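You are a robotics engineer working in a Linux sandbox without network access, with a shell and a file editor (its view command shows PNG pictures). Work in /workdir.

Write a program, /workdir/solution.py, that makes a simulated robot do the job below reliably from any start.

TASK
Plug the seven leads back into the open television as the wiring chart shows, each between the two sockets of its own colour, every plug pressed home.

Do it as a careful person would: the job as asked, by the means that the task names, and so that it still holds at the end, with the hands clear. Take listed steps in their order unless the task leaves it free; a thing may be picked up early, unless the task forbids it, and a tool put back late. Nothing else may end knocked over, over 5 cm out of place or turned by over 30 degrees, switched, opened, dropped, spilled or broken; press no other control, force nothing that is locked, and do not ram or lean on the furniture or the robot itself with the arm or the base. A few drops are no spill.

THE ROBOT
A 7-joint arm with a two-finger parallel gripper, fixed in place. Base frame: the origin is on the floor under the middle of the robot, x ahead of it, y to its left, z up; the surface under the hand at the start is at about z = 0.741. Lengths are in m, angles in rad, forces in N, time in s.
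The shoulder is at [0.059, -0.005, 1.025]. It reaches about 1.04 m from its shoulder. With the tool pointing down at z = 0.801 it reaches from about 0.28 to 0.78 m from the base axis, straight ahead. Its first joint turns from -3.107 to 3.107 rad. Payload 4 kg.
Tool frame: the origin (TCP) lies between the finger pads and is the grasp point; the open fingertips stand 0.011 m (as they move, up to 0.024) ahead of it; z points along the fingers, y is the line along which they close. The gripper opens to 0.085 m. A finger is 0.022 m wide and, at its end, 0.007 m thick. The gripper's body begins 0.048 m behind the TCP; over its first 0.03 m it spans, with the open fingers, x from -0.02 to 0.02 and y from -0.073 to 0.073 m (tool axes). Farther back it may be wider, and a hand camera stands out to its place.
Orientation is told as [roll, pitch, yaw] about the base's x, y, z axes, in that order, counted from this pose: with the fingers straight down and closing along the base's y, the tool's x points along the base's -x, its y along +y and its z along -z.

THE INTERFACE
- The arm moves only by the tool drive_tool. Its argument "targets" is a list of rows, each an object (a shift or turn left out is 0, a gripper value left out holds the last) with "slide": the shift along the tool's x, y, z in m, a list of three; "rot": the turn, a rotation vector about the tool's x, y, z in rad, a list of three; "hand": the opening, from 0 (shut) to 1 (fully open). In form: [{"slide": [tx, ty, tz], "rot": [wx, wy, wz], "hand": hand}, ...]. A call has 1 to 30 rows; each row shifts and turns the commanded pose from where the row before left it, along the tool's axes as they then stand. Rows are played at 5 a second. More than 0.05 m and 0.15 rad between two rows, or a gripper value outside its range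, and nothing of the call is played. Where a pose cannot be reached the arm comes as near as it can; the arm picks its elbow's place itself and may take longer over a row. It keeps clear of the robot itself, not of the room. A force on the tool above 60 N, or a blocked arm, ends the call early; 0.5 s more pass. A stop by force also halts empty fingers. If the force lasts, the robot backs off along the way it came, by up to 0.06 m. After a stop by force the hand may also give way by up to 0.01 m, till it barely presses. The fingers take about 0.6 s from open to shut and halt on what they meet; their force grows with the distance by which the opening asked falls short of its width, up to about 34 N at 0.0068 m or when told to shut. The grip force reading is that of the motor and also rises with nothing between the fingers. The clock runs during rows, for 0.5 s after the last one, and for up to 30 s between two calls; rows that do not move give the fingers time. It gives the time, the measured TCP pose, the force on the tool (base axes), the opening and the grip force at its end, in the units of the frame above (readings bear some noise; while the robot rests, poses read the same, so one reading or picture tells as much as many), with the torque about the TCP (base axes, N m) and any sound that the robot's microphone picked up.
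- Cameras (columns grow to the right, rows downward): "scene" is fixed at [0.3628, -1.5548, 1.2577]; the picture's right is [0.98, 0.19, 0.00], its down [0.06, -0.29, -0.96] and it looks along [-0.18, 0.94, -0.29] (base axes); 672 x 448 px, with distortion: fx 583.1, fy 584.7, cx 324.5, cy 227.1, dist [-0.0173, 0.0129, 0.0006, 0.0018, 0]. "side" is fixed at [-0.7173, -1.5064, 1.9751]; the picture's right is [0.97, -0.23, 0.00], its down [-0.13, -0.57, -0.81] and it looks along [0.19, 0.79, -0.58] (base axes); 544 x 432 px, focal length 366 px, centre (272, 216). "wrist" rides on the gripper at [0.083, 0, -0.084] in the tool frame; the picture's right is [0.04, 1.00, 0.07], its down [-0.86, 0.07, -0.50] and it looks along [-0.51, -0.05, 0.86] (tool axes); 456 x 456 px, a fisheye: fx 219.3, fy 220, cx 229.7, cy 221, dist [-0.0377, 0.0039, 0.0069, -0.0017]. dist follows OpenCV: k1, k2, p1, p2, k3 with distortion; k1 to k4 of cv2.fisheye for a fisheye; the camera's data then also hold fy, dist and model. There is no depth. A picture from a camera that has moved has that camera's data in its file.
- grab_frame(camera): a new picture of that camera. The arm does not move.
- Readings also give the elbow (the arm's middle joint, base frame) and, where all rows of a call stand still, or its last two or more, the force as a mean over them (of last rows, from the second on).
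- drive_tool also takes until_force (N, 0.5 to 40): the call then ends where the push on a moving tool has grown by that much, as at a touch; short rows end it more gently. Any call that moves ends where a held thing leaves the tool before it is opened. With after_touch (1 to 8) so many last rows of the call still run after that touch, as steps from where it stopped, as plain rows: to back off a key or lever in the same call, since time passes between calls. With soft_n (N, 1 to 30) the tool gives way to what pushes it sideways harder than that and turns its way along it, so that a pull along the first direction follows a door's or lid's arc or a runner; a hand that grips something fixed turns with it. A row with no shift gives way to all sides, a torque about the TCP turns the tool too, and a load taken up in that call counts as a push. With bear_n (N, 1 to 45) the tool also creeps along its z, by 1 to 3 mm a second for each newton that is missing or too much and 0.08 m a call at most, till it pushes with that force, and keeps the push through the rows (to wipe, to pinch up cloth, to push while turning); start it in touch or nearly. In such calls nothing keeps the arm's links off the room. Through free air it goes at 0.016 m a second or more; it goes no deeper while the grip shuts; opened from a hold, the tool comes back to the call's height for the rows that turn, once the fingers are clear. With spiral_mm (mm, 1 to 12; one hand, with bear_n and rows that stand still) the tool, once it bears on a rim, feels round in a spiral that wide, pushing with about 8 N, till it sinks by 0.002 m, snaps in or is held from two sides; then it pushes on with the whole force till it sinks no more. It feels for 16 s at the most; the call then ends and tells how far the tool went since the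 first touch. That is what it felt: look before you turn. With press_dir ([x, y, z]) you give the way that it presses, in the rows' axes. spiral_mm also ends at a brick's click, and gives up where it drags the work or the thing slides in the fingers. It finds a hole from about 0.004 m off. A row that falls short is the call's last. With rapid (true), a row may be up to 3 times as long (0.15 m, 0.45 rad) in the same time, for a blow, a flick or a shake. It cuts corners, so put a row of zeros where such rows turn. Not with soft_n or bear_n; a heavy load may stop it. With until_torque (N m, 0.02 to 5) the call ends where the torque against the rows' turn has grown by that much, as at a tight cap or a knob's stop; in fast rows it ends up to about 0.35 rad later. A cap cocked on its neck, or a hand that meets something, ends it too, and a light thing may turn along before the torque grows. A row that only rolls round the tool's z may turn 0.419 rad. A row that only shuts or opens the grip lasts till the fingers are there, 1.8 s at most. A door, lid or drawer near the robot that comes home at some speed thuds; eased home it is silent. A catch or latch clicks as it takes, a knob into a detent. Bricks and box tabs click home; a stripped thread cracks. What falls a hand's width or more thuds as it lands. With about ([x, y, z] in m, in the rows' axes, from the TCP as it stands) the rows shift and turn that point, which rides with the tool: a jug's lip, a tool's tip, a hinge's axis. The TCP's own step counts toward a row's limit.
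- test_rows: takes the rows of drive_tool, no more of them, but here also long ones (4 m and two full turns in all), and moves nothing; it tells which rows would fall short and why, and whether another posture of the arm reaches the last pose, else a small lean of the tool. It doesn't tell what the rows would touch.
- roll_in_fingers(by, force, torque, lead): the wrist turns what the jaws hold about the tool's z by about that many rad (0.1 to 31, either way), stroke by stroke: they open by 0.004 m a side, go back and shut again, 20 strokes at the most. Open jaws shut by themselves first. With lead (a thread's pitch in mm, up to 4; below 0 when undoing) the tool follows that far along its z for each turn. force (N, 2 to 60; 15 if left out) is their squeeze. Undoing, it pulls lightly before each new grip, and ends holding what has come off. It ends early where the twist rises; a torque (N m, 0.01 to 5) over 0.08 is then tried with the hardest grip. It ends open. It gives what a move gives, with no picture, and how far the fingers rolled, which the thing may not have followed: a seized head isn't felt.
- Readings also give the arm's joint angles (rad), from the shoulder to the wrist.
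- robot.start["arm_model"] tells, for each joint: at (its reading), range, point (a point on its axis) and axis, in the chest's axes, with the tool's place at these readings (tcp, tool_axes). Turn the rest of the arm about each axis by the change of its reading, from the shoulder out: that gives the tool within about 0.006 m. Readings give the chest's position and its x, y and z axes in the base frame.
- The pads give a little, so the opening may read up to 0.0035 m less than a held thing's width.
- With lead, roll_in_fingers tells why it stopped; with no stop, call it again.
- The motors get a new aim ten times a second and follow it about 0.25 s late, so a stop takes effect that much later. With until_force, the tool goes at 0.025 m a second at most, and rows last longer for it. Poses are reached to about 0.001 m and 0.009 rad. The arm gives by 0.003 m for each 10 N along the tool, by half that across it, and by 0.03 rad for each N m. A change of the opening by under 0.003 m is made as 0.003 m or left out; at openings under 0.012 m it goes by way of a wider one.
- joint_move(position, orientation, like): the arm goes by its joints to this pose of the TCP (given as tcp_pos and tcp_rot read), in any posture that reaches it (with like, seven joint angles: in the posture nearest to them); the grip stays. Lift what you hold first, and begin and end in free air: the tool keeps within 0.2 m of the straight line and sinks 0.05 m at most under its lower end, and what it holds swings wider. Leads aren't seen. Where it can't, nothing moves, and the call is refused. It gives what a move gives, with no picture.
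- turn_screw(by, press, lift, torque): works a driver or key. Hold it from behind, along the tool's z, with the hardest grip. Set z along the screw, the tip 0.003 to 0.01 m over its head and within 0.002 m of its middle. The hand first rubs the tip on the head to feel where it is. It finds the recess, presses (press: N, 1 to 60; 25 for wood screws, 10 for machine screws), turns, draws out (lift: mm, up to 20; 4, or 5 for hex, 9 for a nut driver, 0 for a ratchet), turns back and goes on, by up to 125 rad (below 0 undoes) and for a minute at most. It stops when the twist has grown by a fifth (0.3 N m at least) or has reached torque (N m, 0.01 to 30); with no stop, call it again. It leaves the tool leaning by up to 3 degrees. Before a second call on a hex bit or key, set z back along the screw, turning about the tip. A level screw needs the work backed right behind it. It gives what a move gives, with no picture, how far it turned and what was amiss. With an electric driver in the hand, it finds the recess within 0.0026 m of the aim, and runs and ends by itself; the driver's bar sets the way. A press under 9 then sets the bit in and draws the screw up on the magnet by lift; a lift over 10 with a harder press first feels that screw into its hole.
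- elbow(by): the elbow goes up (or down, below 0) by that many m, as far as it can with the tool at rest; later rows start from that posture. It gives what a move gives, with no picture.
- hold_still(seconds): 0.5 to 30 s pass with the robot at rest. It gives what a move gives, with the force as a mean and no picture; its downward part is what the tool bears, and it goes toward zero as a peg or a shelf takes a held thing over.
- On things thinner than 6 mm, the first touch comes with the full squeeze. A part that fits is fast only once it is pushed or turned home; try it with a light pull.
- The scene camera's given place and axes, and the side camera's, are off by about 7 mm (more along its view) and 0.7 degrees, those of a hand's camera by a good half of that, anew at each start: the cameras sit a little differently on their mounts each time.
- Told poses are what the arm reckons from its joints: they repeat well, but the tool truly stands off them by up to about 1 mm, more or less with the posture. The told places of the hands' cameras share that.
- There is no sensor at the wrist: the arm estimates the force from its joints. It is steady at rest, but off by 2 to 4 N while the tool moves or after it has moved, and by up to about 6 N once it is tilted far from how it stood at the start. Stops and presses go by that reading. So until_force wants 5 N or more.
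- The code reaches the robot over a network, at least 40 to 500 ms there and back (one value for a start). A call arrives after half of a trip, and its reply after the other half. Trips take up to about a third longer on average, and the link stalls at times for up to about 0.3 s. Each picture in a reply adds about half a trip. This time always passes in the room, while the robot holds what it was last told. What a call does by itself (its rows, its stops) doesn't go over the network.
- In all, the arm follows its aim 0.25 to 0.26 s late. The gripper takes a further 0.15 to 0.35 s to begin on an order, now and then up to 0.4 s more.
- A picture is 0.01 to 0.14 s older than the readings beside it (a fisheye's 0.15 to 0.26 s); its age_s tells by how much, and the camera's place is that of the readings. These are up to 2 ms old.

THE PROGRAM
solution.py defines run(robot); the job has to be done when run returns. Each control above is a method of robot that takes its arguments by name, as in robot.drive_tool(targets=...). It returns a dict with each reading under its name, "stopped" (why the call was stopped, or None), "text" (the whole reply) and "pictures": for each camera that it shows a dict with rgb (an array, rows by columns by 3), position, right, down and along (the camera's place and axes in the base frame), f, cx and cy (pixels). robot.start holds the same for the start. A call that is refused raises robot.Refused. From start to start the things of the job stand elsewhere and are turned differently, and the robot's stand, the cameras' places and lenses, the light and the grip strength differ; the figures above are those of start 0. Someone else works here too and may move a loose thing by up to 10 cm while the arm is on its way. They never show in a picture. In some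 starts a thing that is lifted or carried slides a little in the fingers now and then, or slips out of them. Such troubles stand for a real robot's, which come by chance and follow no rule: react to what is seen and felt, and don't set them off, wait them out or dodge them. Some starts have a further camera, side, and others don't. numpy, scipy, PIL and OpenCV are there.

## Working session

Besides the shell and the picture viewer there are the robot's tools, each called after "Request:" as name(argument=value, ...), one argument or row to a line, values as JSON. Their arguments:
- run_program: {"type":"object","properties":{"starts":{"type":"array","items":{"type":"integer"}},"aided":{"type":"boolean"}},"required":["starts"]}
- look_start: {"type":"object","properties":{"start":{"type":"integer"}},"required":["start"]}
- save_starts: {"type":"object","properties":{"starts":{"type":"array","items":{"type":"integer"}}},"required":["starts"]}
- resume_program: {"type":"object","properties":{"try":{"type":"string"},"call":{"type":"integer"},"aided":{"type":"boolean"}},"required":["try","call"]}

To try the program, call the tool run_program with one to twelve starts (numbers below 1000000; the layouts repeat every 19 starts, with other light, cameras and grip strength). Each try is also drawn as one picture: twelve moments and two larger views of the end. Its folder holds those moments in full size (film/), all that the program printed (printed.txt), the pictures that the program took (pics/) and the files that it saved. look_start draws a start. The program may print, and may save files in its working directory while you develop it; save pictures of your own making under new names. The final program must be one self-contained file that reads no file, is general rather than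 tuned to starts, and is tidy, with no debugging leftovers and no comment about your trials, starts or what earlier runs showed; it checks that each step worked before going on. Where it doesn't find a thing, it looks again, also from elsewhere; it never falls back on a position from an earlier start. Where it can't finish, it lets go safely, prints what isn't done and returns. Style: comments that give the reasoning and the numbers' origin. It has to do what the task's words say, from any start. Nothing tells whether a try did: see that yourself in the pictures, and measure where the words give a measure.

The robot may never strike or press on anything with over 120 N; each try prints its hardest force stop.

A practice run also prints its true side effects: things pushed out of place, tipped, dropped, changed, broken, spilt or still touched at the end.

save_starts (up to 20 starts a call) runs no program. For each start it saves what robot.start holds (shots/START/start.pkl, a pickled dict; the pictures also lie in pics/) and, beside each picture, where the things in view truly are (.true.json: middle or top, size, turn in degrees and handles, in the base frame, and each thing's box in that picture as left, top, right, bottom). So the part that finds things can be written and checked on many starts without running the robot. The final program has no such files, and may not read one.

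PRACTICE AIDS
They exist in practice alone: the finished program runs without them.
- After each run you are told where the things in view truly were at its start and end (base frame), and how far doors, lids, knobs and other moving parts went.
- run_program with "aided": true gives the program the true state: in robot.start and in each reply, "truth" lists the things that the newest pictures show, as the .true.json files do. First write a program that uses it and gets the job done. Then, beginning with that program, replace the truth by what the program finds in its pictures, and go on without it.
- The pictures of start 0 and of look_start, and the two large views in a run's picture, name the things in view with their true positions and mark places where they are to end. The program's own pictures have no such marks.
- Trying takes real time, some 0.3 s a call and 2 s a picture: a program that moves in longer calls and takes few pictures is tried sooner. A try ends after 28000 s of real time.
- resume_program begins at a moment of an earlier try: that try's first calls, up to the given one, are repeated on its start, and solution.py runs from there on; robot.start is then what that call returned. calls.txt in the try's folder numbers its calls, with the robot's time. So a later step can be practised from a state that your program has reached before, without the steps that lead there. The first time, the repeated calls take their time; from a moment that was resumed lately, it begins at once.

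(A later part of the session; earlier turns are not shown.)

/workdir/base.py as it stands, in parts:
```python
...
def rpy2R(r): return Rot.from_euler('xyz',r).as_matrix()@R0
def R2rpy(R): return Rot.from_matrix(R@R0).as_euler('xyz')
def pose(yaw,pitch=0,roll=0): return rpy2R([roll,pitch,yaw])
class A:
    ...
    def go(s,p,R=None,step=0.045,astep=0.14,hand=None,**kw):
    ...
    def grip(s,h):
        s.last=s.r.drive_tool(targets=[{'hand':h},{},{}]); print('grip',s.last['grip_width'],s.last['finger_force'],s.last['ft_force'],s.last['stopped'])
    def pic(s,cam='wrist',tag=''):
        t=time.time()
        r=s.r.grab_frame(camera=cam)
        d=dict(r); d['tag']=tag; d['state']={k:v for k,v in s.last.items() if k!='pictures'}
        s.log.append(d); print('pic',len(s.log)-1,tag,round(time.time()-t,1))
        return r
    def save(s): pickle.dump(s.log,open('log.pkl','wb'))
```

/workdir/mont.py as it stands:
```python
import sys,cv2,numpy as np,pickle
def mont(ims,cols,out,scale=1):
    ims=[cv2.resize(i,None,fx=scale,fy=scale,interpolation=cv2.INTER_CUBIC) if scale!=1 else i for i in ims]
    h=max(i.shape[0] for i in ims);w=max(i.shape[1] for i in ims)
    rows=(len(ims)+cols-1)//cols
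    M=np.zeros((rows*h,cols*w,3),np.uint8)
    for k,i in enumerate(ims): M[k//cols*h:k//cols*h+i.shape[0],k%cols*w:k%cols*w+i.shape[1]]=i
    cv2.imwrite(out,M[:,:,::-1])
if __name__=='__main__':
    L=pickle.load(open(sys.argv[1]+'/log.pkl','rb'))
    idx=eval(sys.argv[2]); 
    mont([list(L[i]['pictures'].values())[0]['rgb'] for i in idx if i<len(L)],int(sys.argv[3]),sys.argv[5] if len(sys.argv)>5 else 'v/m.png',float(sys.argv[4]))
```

```bash
cd /workdir; cat > dev.py <<'EOF'
import numpy as np,cv2,pickle
from scipy.spatial.transform import Rotation as Rot
from scipy.optimize import least_squares
from base import rpy2R
from mont import mont
np.set_printoptions(precision=4,suppress=True,linewidth=180)
class V:
    def __init__(s,d):
        p=d['pictures']['wrist']; s.rgb=p['rgb']; s.f=np.array([p['f'],p['fy']]); s.c=np.array([p['cx'],p['cy']]); s.k=np.array(p['dist'])
        s.C0=np.array(p['position']); M=np.array([p['right'],p['down'],p['along']]).T
        u,_,vt=np.linalg.svd(M); s.M0=u@vt
        s.tp=np.array(d['state']['tcp_pos']); s.tR=rpy2R(d['state']['tcp_rot']); s.st=d['state']; s.truth=d.get('truth')
        s.cal(np.zeros(6))
    def cal(s,x):
        s.C=s.C0+s.M0@x[:3]; s.M=s.M0@Rot.from_rotvec(x[3:6]).as_matrix()
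    def proj(s,P):
        q=(np.asarray(P)-s.C)@s.M; r=np.hypot(q[...,0],q[...,1])+1e-12; t=np.arctan2(r,q[...,2]); t2=t*t; k=s.k
        td=t*(1+t2*(k[0]+t2*(k[1]+t2*(k[2]+t2*k[3]))))
        return q[...,:2]*(td/r)[...,None]*s.f+s.c
    def ray(s,uv):
        m=(np.asarray(uv,float)-s.c)/s.f; td=np.linalg.norm(m,axis=-1)+1e-12; t=td.copy(); k=s.k
        for _ in range(8):
            t2=t*t; t=td/(1+t2*(k[0]+t2*(k[1]+t2*(k[2]+t2*k[3]))))
        return np.concatenate([m*(np.sin(t)/td)[...,None],np.cos(t)[...,None]],-1)@s.M.T
    def hit(s,uv,z):
        d=s.ray(uv); return s.C+d*((z-s.C[2])/d[...,2])[...,None]
    def sample(s,P):
        uv=s.proj(P).astype(np.float32); return cv2.remap(s.rgb,uv[...,0],uv[...,1],cv2.INTER_CUBIC)
def load(run): return [V(d) if 'wrist' in d['pictures'] else None for d in pickle.load(open(run+'/log.pkl','rb'))]
def grid(c,yaw,hx,hy,res):
    xs=np.arange(-hx,hx+1e-9,res); ys=np.arange(-hy,hy+1e-9,res); X,Y=np.meshgrid(xs,ys,indexing='ij')
    return np.stack([c[0]+np.cos(yaw)*X-np.sin(yaw)*Y,c[1]+np.sin(yaw)*X+np.cos(yaw)*Y,X*0+c[2]],-1)
EOF
cat > ba.py <<'EOF'
from dev import *
import sys
def ba(vs):
    G=grid([0.47,-0.1,0.77],0,0.2,0.35,0.001); sift=cv2.SIFT_create(contrastThreshold=0.03)
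    dark=np.max([v.rgb.max(2) for v in vs],0)<110
    dark=cv2.dilate(dark.astype(np.uint8),np.ones((15,15)))
    F=[]
    for v in vs:
        im=v.sample(G); uv=v.proj(G).astype(np.float32)
        m=cv2.remap(1-dark,uv[...,0],uv[...,1],cv2.INTER_NEAREST)*(np.linalg.norm(G-v.C,axis=-1)<0.33)
        kp,de=sift.detectAndCompute(cv2.cvtColor(im,cv2.COLOR_RGB2GRAY),m.astype(np.uint8))
        pt=np.array([k.pt for k in kp])-0.25; P=G[0,0]+np.c_[pt[:,1],pt[:,0],0*pt[:,0]]*0.001
        F.append((P,v.proj(P),de))
    A=[];bf=cv2.BFMatcher()
    for i in range(len(vs)):
        for j in range(i):
            if np.linalg.norm(vs[i].C-vs[j].C)<0.03: continue
            for m,n in bf.knnMatch(F[i][2],F[j][2],2):
                if m.distance<0.7*n.distance and np.linalg.norm(F[i][0][m.queryIdx]-F[j][0][m.trainIdx])<0.025:
                    A.append((i,j,*(vs[i].ray(F[i][1][m.queryIdx])@vs[i].M),*(vs[j].ray(F[j][1][m.trainIdx])@vs[j].M)))
    A=np.array(A); I=A[:,0].astype(int);J=A[:,1].astype(int)
    def res(x,per=False):
        for k,v in enumerate(vs): v.cal(x[:6]+(x[6+6*k:12+6*k] if per else 0))
        C=np.array([v.C for v in vs]);M=np.array([v.M for v in vs])
        a=np.einsum('nij,nj->ni',M[I],A[:,2:5]);b=np.einsum('nij,nj->ni',M[J],A[:,5:8]);n=np.cross(a,b)
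        r=((C[I]-C[J])*n).sum(1)/np.linalg.norm(n,axis=1)*1e3
        return np.r_[r,(x[6:].reshape(-1,6)*[600,600,600,200,200,200]).ravel()] if per else r
    print(len(A),np.median(abs(res(np.zeros(6)))))
    s=least_squares(res,np.zeros(6),loss='cauchy',f_scale=0.4,x_scale=1e-3); print(s.x,np.median(abs(s.fun)))
    s2=least_squares(res,np.r_[s.x,np.zeros(6*len(vs))],loss='cauchy',f_scale=0.4,x_scale=1e-3,args=(True,),max_nfev=15); print(s2.x[:6],np.median(abs(s2.fun)),s2.x[6:].reshape(-1,6).std(0))
    res(s.x); return s.x
if __name__=='__main__':
  for r in sys.argv[1:]:
    vs=[v for v in load(r) if v]
    print('cam in tool',np.mean([v.tR.T@(v.C0-v.tp) for v in vs],0),np.std([v.tR.T@(v.C0-v.tp) for v in vs],0))
    x=ba(vs); np.save(r+'/cal.npy',x) if 0 else np.save('v/cal_'+r.split('start')[1]+'.npy',x)
    print('cam in tool',np.mean([v.tR.T@(v.C-v.tp) for v in vs],0))
EOF
python3 ba.py runs/003_start0 runs/003_start1 runs/003_start2
```

```text
cam in tool [ 0.0827 -0.0006 -0.084 ] [0.0002 0.0002 0.0002]
Traceback (most recent call last):
  File "/workdir/ba.py", line 36, in <module>
    x=ba(vs); np.save(r+'/cal.npy',x) if 0 else np.save('v/cal_'+r.split('start')[1]+'.npy',x)
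  File "/workdir/ba.py", line 12, in ba
    pt=np.array([k.pt for k in kp])-0.25; P=G[0,0]+np.c_[pt[:,1],pt[:,0],0*pt[:,0]]*0.001
                                                         ~~^^^^^
IndexError: too many indices for array: array is 1-dimensional, but 2 were indexed
```

```bash
cd /workdir; sed -i 's/<0.33)/<0.45)/' ba.py; python3 ba.py runs/003_start0 runs/003_start1 runs/003_start2
```

```text
cam in tool [ 0.0827 -0.0006 -0.084 ] [0.0002 0.0002 0.0002]
7605 1.3977920006972342
[ 0.0014  0.0024 -0.0013 -0.0011 -0.0008  0.0013] 0.3143671247435543
[ 0.0118 -0.0313  0.1497 -0.0001 -0.0011 -0.0003] 0.09655116381373156 [0.0794 0.042  0.0315 0.0007 0.0007 0.0006]
cam in tool [ 0.0814  0.0011 -0.0862]
cam in tool [ 0.0797 -0.0002 -0.0795] [0.0002 0.0002 0.0002]
4547 1.057254495857131
[0.001  0.0029 0.0037 0.0007 0.0014 0.0012] 0.3434304617145143
[ 0.0534 -0.0261  0.1607  0.0005  0.0015  0.003 ] 0.0042045559087108214 [0.0729 0.0526 0.0366 0.     0.     0.    ]
cam in tool [ 0.0756  0.0008 -0.0772]
cam in tool [ 0.0855  0.0035 -0.0789] [0.0002 0.0002 0.0001]
5605 5.4340870505871335
[-0.0004  0.0081 -0.0007  0.0027 -0.0016 -0.0096] 0.3165081261168917
[-0.0085 -0.0166  0.2004  0.0014  0.0017 -0.0051] 0.018833507635835238 [0.0813 0.0599 0.0462 0.0012 0.0018 0.0002]
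cam in tool [ 0.0784  0.0036 -0.0827]
```

```bash
cd /workdir; python3 - <<'EOF'
import re
s=open('ba.py').read()
s=s.replace("r=((C[I]-C[J])*n).sum(1)/np.linalg.norm(n,axis=1)*1e3","t=C[I]-C[J]; r=(t*n).sum(1)/np.sqrt((np.cross(t,a)**2).sum(1)+(np.cross(t,b)**2).sum(1))*220")
s=s.replace("f_scale=0.4","f_scale=0.25")
open('ba.py','w').write(s)
EOF
python3 ba.py runs/003_start0 runs/003_start1 runs/003_start2
cat > t1.py <<'EOF'
from dev import *
vs=[v for v in load('runs/003_start0') if v]; x=np.load('v/cal_0.npy')
for v in vs: v.cal(x)
# plane sweep
c=[0.45,-0.135,0]; yaw=-0.19
dark=cv2.dilate((np.max([v.rgb.max(2) for v in vs],0)<110).astype(np.uint8),np.ones((15,15)))
zs=np.arange(0.735,0.80,0.001); cost=[];ims=[]
for z in zs:
    G=grid([c[0],c[1],z],yaw,0.16,0.24,0.0005)
    S=np.array([v.sample(G) for v in vs],np.float32); W=[]
    for v in vs:
        uv=v.proj(G).astype(np.float32); d=np.linalg.norm(G-v.C,axis=-1)
        W.append(cv2.remap(1-dark,uv[...,0],uv[...,1],cv2.INTER_NEAREST)*((v.C[2]-z)/d)**2/d**4)
    W=np.array(W,np.float32);W/=W.sum(0)+1e-9
    H=np.array([s-cv2.GaussianBlur(s,(0,0),4) for s in S]); H/=np.array([np.sqrt(cv2.GaussianBlur((h**2).sum(-1),(0,0),4)+30)[...,None] for h in H])
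    m=(H*W[...,None]).sum(0); cost.append(-cv2.GaussianBlur((m**2).sum(-1),(0,0),3)); ims.append((S*W[...,None]).sum(0).astype(np.uint8))
k=np.argmin(cost,0); ims=np.array(ims); np.save('v/k.npy',zs[k]); np.save('v/cost.npy',np.array(cost,np.float16))
o=np.take_along_axis(ims,k[None,...,None],0)[0]
mont([o,cv2.applyColorMap((k*255/len(zs)).astype(np.uint8),cv2.COLORMAP_TURBO)[...,::-1]],1,'v/m.png',1.4)
EOF
python3 t1.py
```

```text
cam in tool [ 0.0827 -0.0006 -0.084 ] [0.0002 0.0002 0.0002]
7605 0.7794714679127922
[ 0.0014  0.0023 -0.0013 -0.0012 -0.0007  0.0013] 0.18100000847678097
[ 0.0016  0.0026 -0.0014 -0.0002 -0.0013  0.0001] 0.11464208079955092 [0.0002 0.0002 0.0002 0.0006 0.0007 0.0006]
cam in tool [ 0.0814  0.0011 -0.0862]
cam in tool [ 0.0797 -0.0002 -0.0795] [0.0002 0.0002 0.0002]
4547 0.5614229292849233
[0.001  0.0029 0.0036 0.0007 0.0013 0.0012] 0.17943764945874846
[0.001  0.0029 0.0033 0.0007 0.0014 0.0017] 0.14013442015107058 [0.0001 0.0002 0.0002 0.0004 0.0005 0.0005]
cam in tool [ 0.0756  0.0008 -0.0773]
cam in tool [ 0.0855  0.0035 -0.0789] [0.0002 0.0002 0.0001]
5605 2.7051827880848234
[-0.0004  0.0081 -0.0007  0.0027 -0.0016 -0.0096] 0.17108336020506187
[-0.0005  0.008  -0.0009  0.0025 -0.0015 -0.0087] 0.12493203391561354 [0.0001 0.0001 0.0002 0.0004 0.0005 0.0003]
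cam in tool [ 0.0784  0.0036 -0.0827]
```

View /workdir/v/m.png

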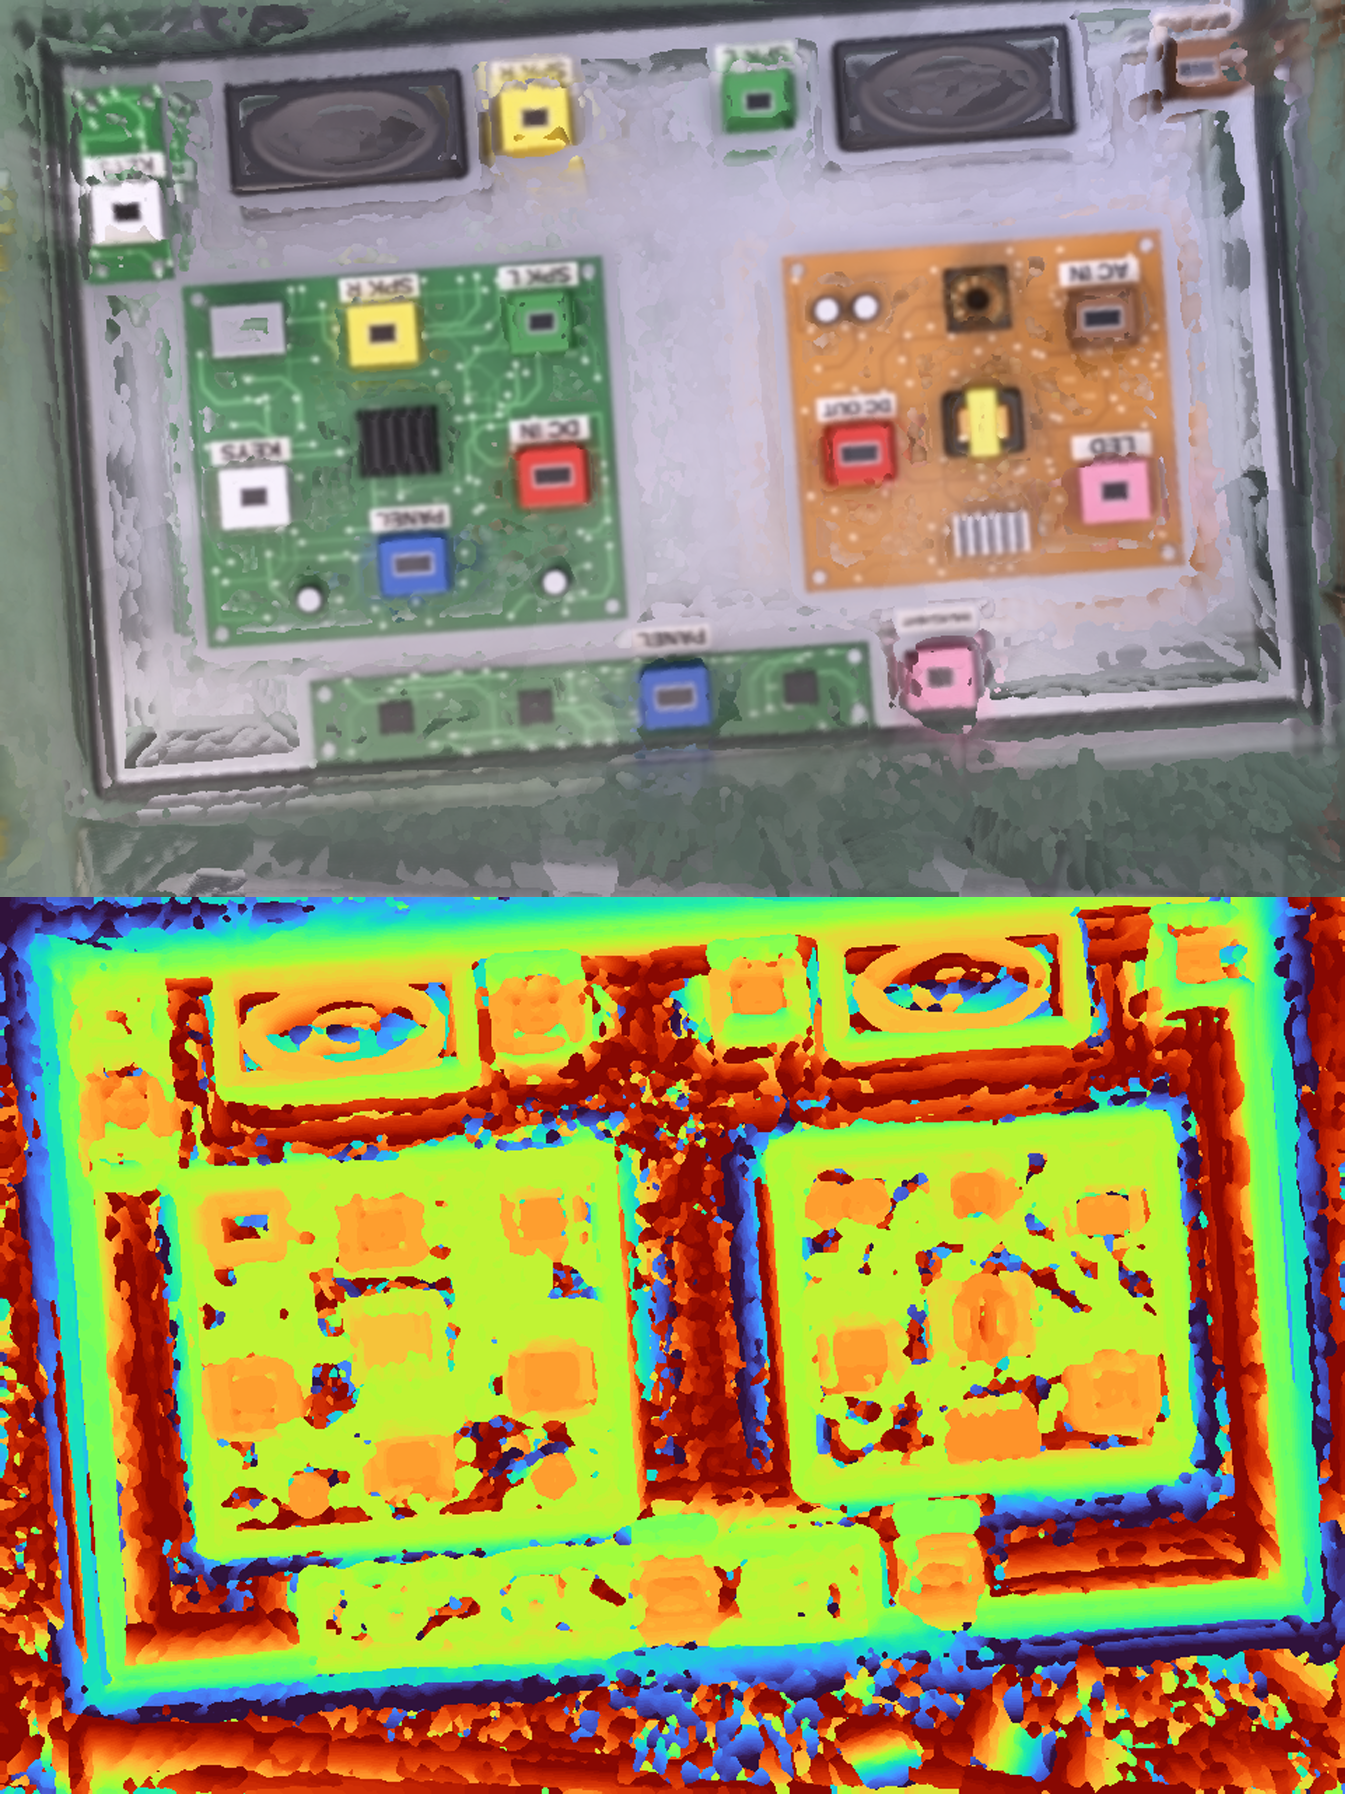

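```bash
cd /workdir; cat > t2.py <<'EOF'
from dev import *
k=np.load('v/k.npy')
G=grid([0.45,-0.135,0],-0.19,0.16,0.24,0.0005)
pts={'white':[(126,211),(253,496)],'yellow':[(535,117),(382,333)],'green':[(758,101),(541,321)],'red':[(859,453),(552,475)],'blue':[(675,696),(412,564)],'pink':[(940,677),(1114,490)],'brown':[(1198,68),(1101,317)]}
S={}
for n,l in pts.items():
    S[n]=[np.r_[G[int(v/1.4),int(u/1.4),:2],k[int(v/1.4),int(u/1.4)]] for u,v in l]; print(n,S[n])
for n,(u,v) in dict(main=(300,420),power=(900,520),label=(940,620),tuner=(215,330),sink=(400,440),cap=(310,600),coil=(977,298),tr=(983,420),sink2=(990,535),cap2=(826,310),spk=(300,110),chip=(535,705),strip=(470,700)).items(): print(n,k[int(v/1.4),int(u/1.4)])
vs=[v for v in load('runs/003_start0') if v]; x=np.load('v/cal_0.npy')
for v in vs: v.cal(x)
dark=cv2.dilate((np.max([v.rgb.max(2) for v in vs],0)<110).astype(np.uint8),np.ones((15,15)))
def ortho(G):
    S=np.array([v.sample(G) for v in vs],np.float32); W=[]
    for v in vs:
        uv=v.proj(G).astype(np.float32); d=np.linalg.norm(G-v.C,axis=-1)
        W.append(cv2.remap(1-dark,uv[...,0],uv[...,1],cv2.INTER_NEAREST)*((v.C[2]-G[0,0,2])/d)**6/d**6)
    W=np.array(W,np.float32);W/=W.sum(0)+1e-9
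    return (S*W[...,None]).sum(0).astype(np.uint8)
ims=[]
for n in S:
    for p in S[n]:
        o=ortho(grid([p[0],p[1],0.781],-0.12,0.018,0.018,0.0001))
        for t in range(0,361,10): o[t,:6+6*((t-180)%50==0)]=0; o[:6+6*((t-180)%50==0),t]=0
        ims.append(o)
mont(ims,5,'v/m.png')
mont([ortho(grid([0.425,-0.135,z],-0.12,0.15,0.24,0.0005)) for z in (0.781,0.766)],1,'v/m2.png',1.5)
EOF
python3 t2.py
```

```text
white [array([ 0.3297, -0.3104,  0.782 ]), array([ 0.4384, -0.2855,  0.782 ])]
yellow [array([ 0.3244, -0.1607,  0.782 ]), array([ 0.3896, -0.2293,  0.782 ])]
green [array([ 0.334 , -0.0816,  0.782 ]), array([ 0.3964, -0.1726,  0.782 ])]
red [array([ 0.464, -0.07 ,  0.782]), array([ 0.4512, -0.179 ,  0.782 ])]
blue [array([ 0.5371, -0.1507,  0.782 ]), array([ 0.4727, -0.2341,  0.782 ])]
pink [array([ 0.5481, -0.0566,  0.782 ]), array([0.4945, 0.0168, 0.782 ])]
brown [array([0.3519, 0.0748, 0.782 ]), array([0.4327, 0.0241, 0.782 ])]
main 0.77
power 0.797
label 0.766
tuner 0.779
sink 0.778
cap 0.782
coil 0.782
tr 0.789
sink2 0.783
cap2 0.781
spk 0.782
chip 0.782
strip 0.791
```

View /workdir/v/m.png

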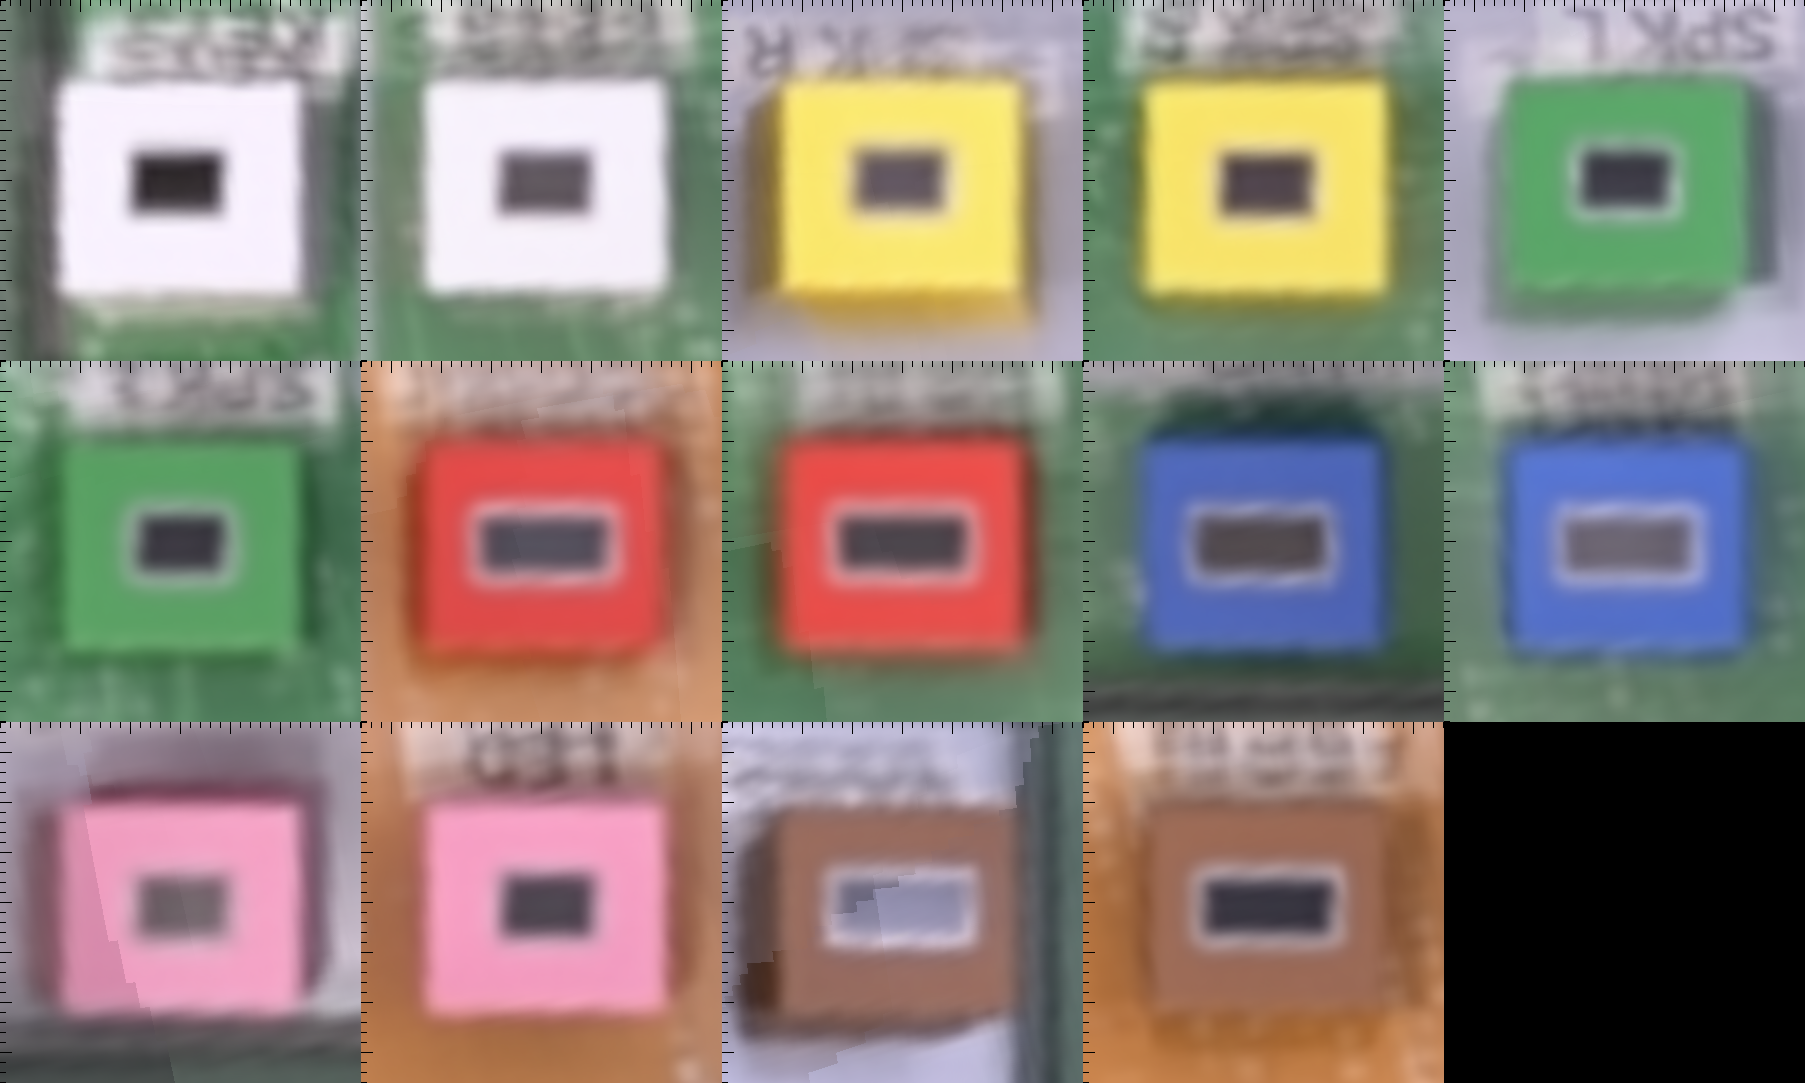

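View /workdir/v/m2.png

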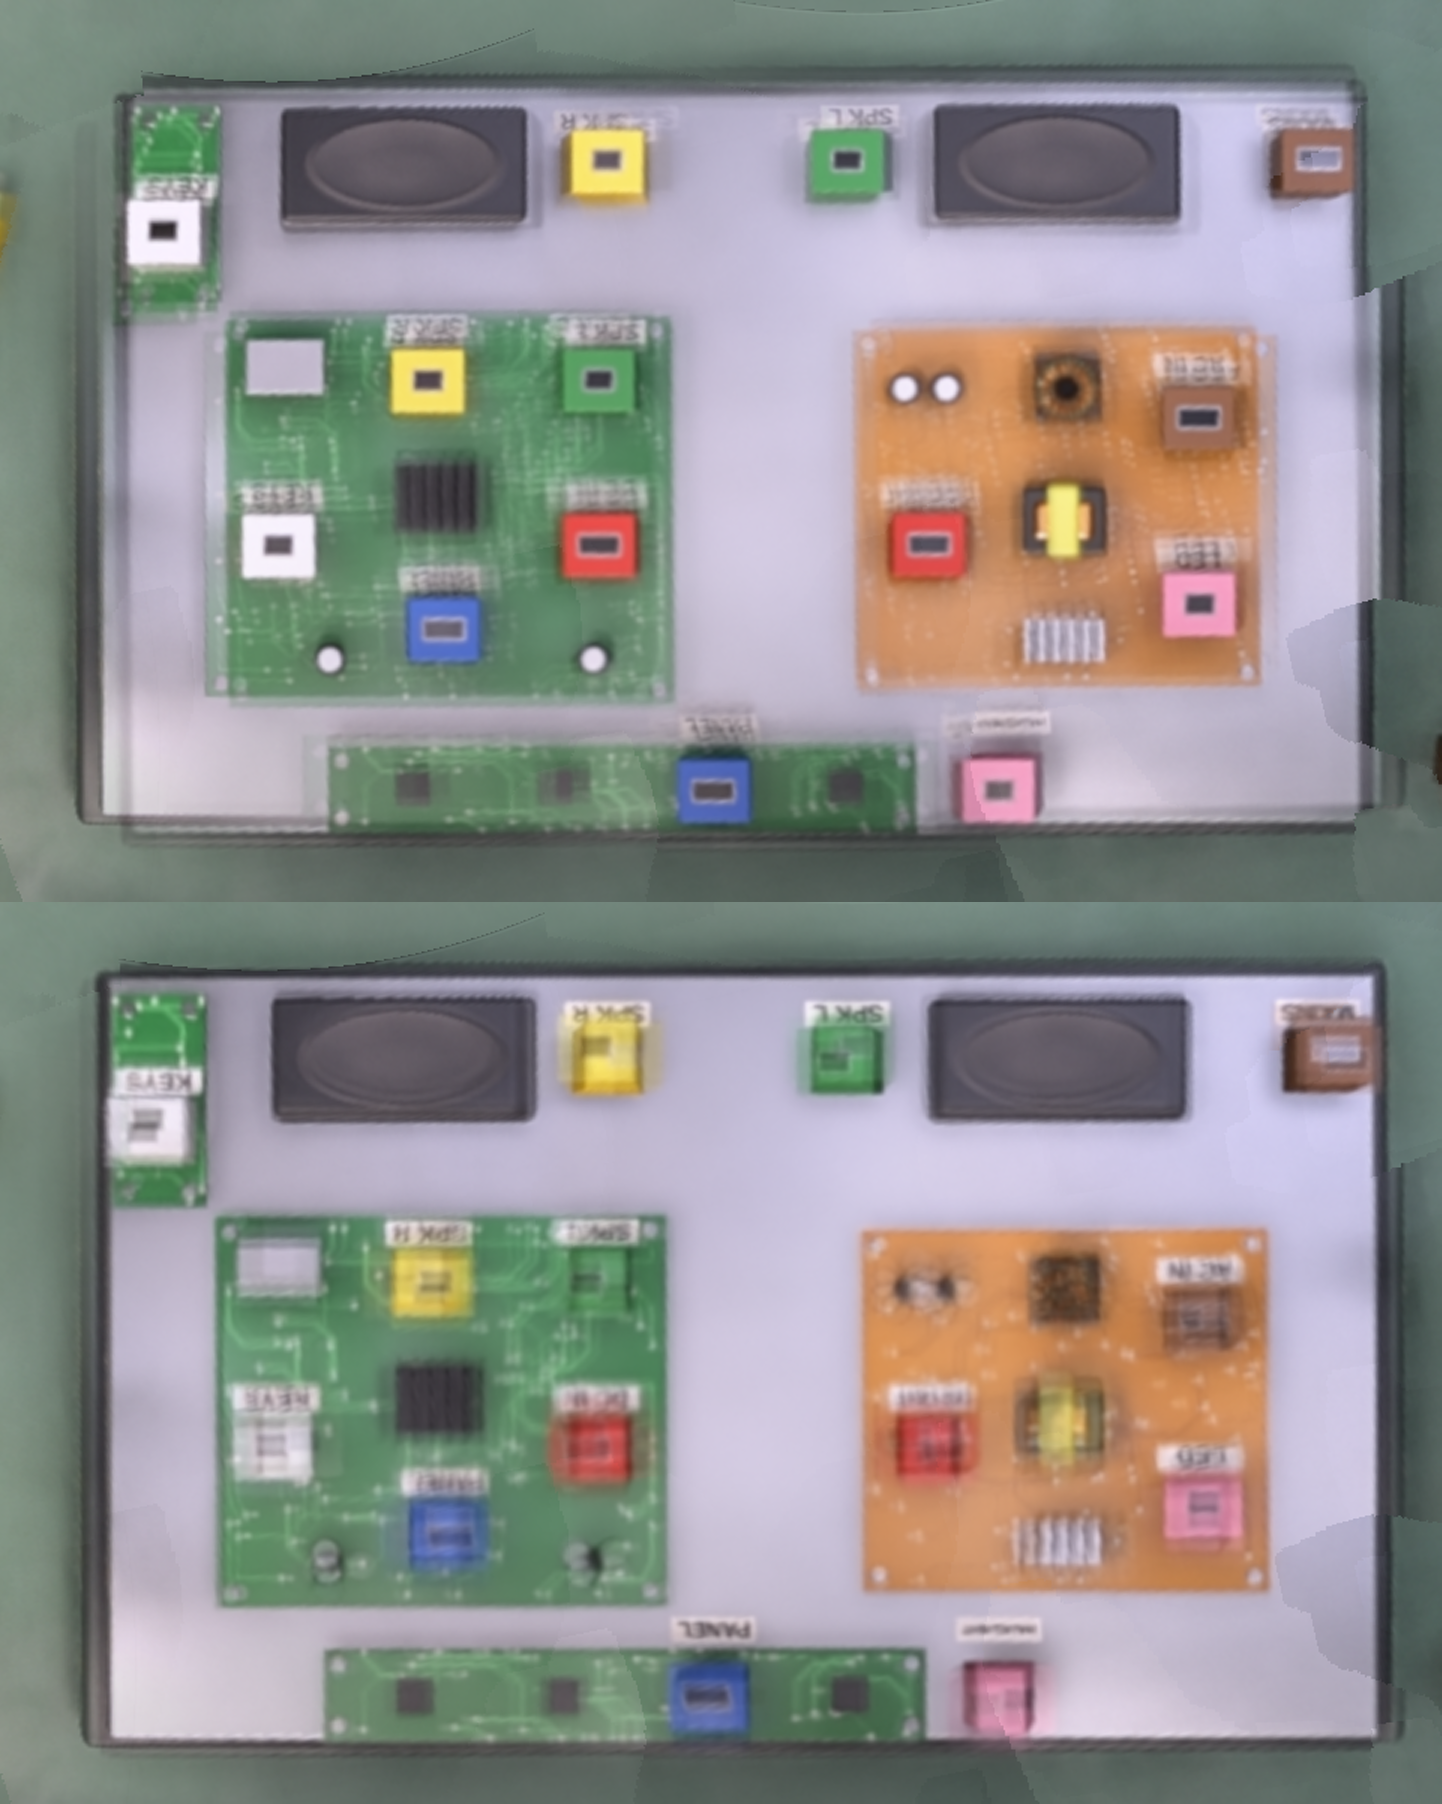

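```bash
cd /workdir; cat >> base.py <<'EOF'
    def jm(s,p,R,like=None):
        kw={'like':list(like)} if like is not None else {}
        s.last=s.r.joint_move(position=list(map(float,p)),orientation=R2rpy(R).tolist(),**kw)
        print('jm',np.round(p,3),np.round((s.p-p)*1e3,1),s.last['joint angles'],s.last['stopped'],s.last['time_s'])
    def still(s,n=2,**kw):
        s.last=s.r.drive_tool(targets=[{}]*n,**kw); return s.last
    def show(s,tag=''):
        l=s.last; print(tag,l['tcp_pos'],l['tcp_rot'],l['ft_force'],l['wrist_torque'],l['grip_width'],l['finger_force'],l['stopped'],{k:v for k,v in l.items() if k not in ('stopped', 'text', 'tcp_pos', 'tcp_rot', 'ft_force', 'wrist_torque', 'grip_width', 'finger_force', 'joint angles', 'elbow', "joints allow a turn about the tool's z of", 'chest position', 'chest axes', 'truth', 'pictures')})
UP=np.array([0,0,1.])
def hv(a): return np.array([np.cos(a),np.sin(a),0])
def toolpose(c,a,u,phi,ea,eu):
    z=np.cos(phi)*a-np.sin(phi)*u; x=np.sin(phi)*a+np.cos(phi)*u
    return np.array(c)+ea*a+eu*u-0.0235*z,np.array([x,np.cross(z,x),z]).T
def tr(r,name): print([ {k:v for k,v in t.items() if k not in('size','name')} for t in r.get('truth',[]) if name in t['name']])
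EOF
cat base.py > solution.py; cat >> solution.py <<'EOF'
def run(robot):
    a=A(robot)
    a.jm([0.62,-0.40,0.85],pose(np.pi-0.23),[-0.6,0.8,0,1.3,0,1,0.4])
    a.grip(0.21)
    a.go([0.62,-0.40,0.772]); a.still(); a.show()
    for i in range(10):
        a.last=robot.drive_tool(targets=[{'slide':[0,0,0.001]},{},{}]); a.show()
    a.go([0.62,-0.40,0.8])
    phi=np.radians(40); ax=hv(np.radians(-13))
    c=np.array([0.554,-0.453,0.747])-0.004*ax
    ea=0.01-0.002-0.011*np.sin(phi); eu=-0.006+0.001+0.011*np.cos(phi)
    p,R=toolpose(c,ax,UP,phi,ea,eu)
    a.go(p+0.04*UP,R,hand=0.4); a.still(); a.pic()
    a.go(p+0.003*UP,R); a.still(); a.pic(); a.pic('scene')
    for i in range(7):
        a.last=robot.drive_tool(targets=[{'slide':(R.T@UP*-0.001).tolist()},{},{}]); a.show()
    a.go(p+0.003*UP,R); a.grip(0.28); a.go(p,R); a.grip(0); a.show(); a.pic()
    a.go(p+0.1*UP,R,step=0.02); a.still(); tr(a.pic(),'yellow'); a.pic('scene')
    a.go(p+0.3*UP+[-0.1,0.03,0],R,step=0.02); a.still(); tr(a.pic(),'yellow'); a.pic('scene')
    s=np.array([0.3896,-0.2293,0.7815])
    p,R=toolpose(s+0.018*UP,-UP,hv(-0.12),phi,ea,eu)
    a.go(p+0.25*UP+[0,-0.15,0],R,step=0.02,astep=0.1); a.still(); tr(a.pic(),'yellow'); a.pic('scene')
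    a.go(p+0.12*UP+[0,-0.15,0],R,step=0.02); a.still(); tr(a.pic(),'yellow'); a.pic('scene')
    a.go(p+0.03*UP,R,step=0.02); 
    a.go(p+0.004*UP,R,step=0.02); a.go(p+0.004*UP,R); a.still(); tr(a.pic(),'yellow'); a.pic('scene')
    for i in range(22):
        a.last=robot.drive_tool(targets=[{'slide':(R.T@UP*-0.001).tolist()},{},{}]); a.show(np.round((a.p-p)*1e3,1))
        if a.last['ft_force'][2]>35: break
    tr(a.pic(),'yellow')
    a.grip(0.4); a.show(); a.pic()
    a.go(a.p-0.06*R[:,2],R); a.still(); tr(a.pic(),'yellow')
    a.go(a.p+0.1*UP,R); a.go(s+[0,-0.05,0.14],pose(np.pi,-0.2),hand=1); a.still(); tr(a.pic(),'yellow'); a.pic('scene')
    a.save()
    print('.\n'*900)
EOF
```

```text
(no output)
```

Request:
run_program(
  starts=[0],
  aided=true,
)

```text
start 0: the program ran to its end; ended at 117 s after 89 calls; force stops 0; side effects: none; picture: runs/004_start0/film.png
truly, at the start (base frame, m): brown lead middle [0.448, 0.144, 0.744]; brown plug middle [0.325, 0.174, 0.747], turned -104.0 degrees; brown plug middle [0.57, 0.115, 0.747], turned -104.0 degrees; pink lead middle [0.473, 0.243, 0.744]; pink plug middle [0.352, 0.271, 0.747], turned -102.0 degrees; pink plug middle [0.594, 0.218, 0.747], turned -102.0 degrees; red lead middle [0.562, 0.161, 0.744]; red plug middle [0.439, 0.211, 0.747], turned -112.0 degrees; red plug middle [0.687, 0.113, 0.747], turned -112.0 degrees; blue lead middle [0.329, -0.496, 0.744]; blue plug middle [0.202, -0.464, 0.747], turned -104.0 degrees; blue plug middle [0.456, -0.526, 0.747], turned -104.0 degrees; green lead middle [0.505, 0.305, 0.744]; green plug middle [0.376, 0.341, 0.747], turned -105.0 degrees; green plug middle [0.635, 0.272, 0.747], turned -105.0 degrees; yellow lead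 middle [0.431, -0.425, 0.744]
truly, at the end (base frame, m): brown lead middle [0.448, 0.144, 0.744]; brown plug middle [0.325, 0.174, 0.747], turned -104.0 degrees; pink lead middle [0.473, 0.243, 0.744]; pink plug middle [0.352, 0.271, 0.747], turned -102.0 degrees; pink plug middle [0.594, 0.218, 0.747], turned -102.0 degrees; red lead middle [0.562, 0.161, 0.744]; red plug middle [0.439, 0.211, 0.747], turned -112.0 degrees; red plug middle [0.687, 0.113, 0.747], turned -112.0 degrees; blue lead middle [0.329, -0.496, 0.744]; blue plug middle [0.202, -0.464, 0.747], turned -104.0 degrees; blue plug middle [0.456, -0.526, 0.747], turned -104.0 degrees; green lead middle [0.505, 0.305, 0.744]; green plug middle [0.376, 0.341, 0.747], turned -105.0 degrees; green plug middle [0.635, 0.272, 0.747], turned -105.0 degrees; yellow lead middle [0.331, -0.28, 0.795]; yellow plug middle [0.307, -0.384, 0.751], turned 5.0 degrees
801]}]
go [ 0.4446 -0.2359  0.9452] err [-0.2 -0.1  0.4] [ 0.001 -0.002 -0.001] None F [-1.0, -0.2, 1.2] q [-0.375, 0.93, 0.119, 0.944, 0.14, 1.93, 0.363] t 113.4 0.7 []
go [ 0.3896 -0.2793  0.9215] err [-0.3  0.9 -0.8] [-0.003  0.001 -0.   ] None F [-0.4, -0.3, -1.1] q [-0.588, 0.525, 0.051, 1.595, 0.101, 1.182, 0.586] t 115.0 0.6 []
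pic 17  0.6
[{'centre': [0.331, -0.28, 0.795], 'corners': [[0.39, -0.23, 0.808], [0.369, -0.232, 0.824], [0.305, -0.369, 0.756], [0.305, -0.369, 0.756]], 'top_z': 0.825}, {'centre': [0.307, -0.384, 0.751], 'yaw': 5.0, 'tilt': 69, 'foot_top_z': [0.738, 0.763]}, {'centre': [0.39, -0.23, 0.787], 'yaw': -96.0, 'tilt': 0, 'foot_top_z': [0.773, 0.801]}]
pic 18  0.6
.
.
.
.
.
.
.
.
.
.
.
.
.
.
.
.
.
.
.
.
.
.
.
.
.
.
.
.
.
.
.
.
.
.
.
.
.
.
.
.
.
.
.
.
.
.
.
.
.
.
.
.
.
.
.
.
.
.
.
.
.
.
.
.
.
.
.
.
.
.
.
.
.
.
.
.
.
.
.
.
.
.
.
.
.
.
.
.
.
.
.
.
.
.
.
.
.
.
.
.
.
.
.
.
.
.
.
.
.
.
.
.
.
.
.
.
.
.
.
.
.
.
.
.
.
.
.
.
.
.
.
.
.
.
.
.
.
.
.
.
.
.
.
.
.
.
.
.
.
.
.
.
.
.
.
.
.
.
.
.
.
.
.
.
.
.
.
.
.
.
.
.
.
.
.
.
.
.
.
.
.
.
.
.
.
.
.
.
.
.
.
.
.
.
.
.
.
.
.
.
.
.
.
.
.
.
.
.
.
.
.
.
.
.
.
.
.
.
.
.
.
.
.
.
.
.
.
.
.
.
.
.
.
.
.
.
.
.
.
.
.
.
.
.
.
.
.
.
.
.
.
.
.
.
.
.
.
.
.
.
.
.
.
.
.
.
.
.
.
.
.
.
.
.
.
.
.
.
.
.
.
.
.
.
.
.
.
.
.
.
.
.
.
.
.
.
.
.
.
.
.
.
.
.
.
.
.
.
.
.
.
.
.
.
.
.
.
.
.
.
.
.
.
.
.
.
.
.
.
.
.
.
.
.
.
.
.
.
.
.
.
.
.
.
.
.
.
.
.
.
.
.
.
.
.
.
.
.
.
.
.
.
.
.
.
.
.
.
.
.
.
.
.
.
.
.
.
.
.
.
.
.
.
.
.
.
.
.
.
.
.
.
.
.
.
.
.
.
.
.
.
.
.
.
.
.
.
.
.
.
.
.
.
.
.
.
.
.
.
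.
.
.
.
.
.
.
.
.
.
.
.
.
.
.
.
.
.
.
.
.
.
.
.
.
.
.
.
.
.
.
.
.
.
.
.
.
.
.
.
.
.
.
.
.
.
.
.
.
.
.
.
.
.
.
.
.
.
.
.
.
.
.
.
.
.
.
.
.
.
.
.
.
.
.
.
.
.
.
.
.
.
.
.
.
.
.
.
.
.
.
.
.
.
.
.
.
.
.
.
.
.
.
.
.
.
.
.
.
.
.
.
.
.
.
.
.
.
.
.
.
.
.
.
.
.
.
.
.
.
.
.
.
.
.
.
.
.
.
.
.
.
.
.
.
.
.
.
.
.
.
.
.
.
.
.
.
.
.
.
.
.
.
.
.
.
.
.
.
.
.
.
.
.
.
.
.
.
.
.
.
.
.
.
.
.
.
.
.
.
.
.
.
.
.
.
.
.
.
.
.
.
.
.
.
.
.
.
.
.
.
.
.
.
.
.
.
.
.
.
.
.
.
.
.
.
.
.
.
.
.
.
.
.
.
.
.
.
.
.
.
.
.
.
.
.
.
.
.
.
.
.
.
.
.
.
.
.
.
.
.
.
.
.
.
.
.
.
.
.
.
.
.
.
.
.
.
.
.
.
.
.
.
.
.
.
.
.
.
.
.
.
.
.
.
.
.
.
.
.
.
.
.
.
.
.
.
.
.
.
.
.
.
.
.
.
.
.
.
.
.
.
.
.
.
.
.
.
.
.
.
.
.
.
.
.
.
.
.
.
.
.
.
.
.
.
.
.
.
.
.
.
.
.
.
.
.
.
.
.
.
.
.
.
.
.
.
.
.
.
.
.
.
.
.
.
.
.
.
.
.
.
.
.
.
.
.
.
.
.
.
.
.
.
.
.
.
.
.
.
.
.
.
.
.
.
.
.
.
.
.
.
.
.
.
.
.
.
.
.
.
.
.
.
.
.
.
.
.
.
.
.
.
.
.
.
.
.
.
.
.
.
.
.
.
.
.
.
.
.
.
.
.
.
.
.
.
.
.
.
.
.
.
.
.
.
.
.
.
.
.
.
.
.
.
.
.
.
.
.
.
```

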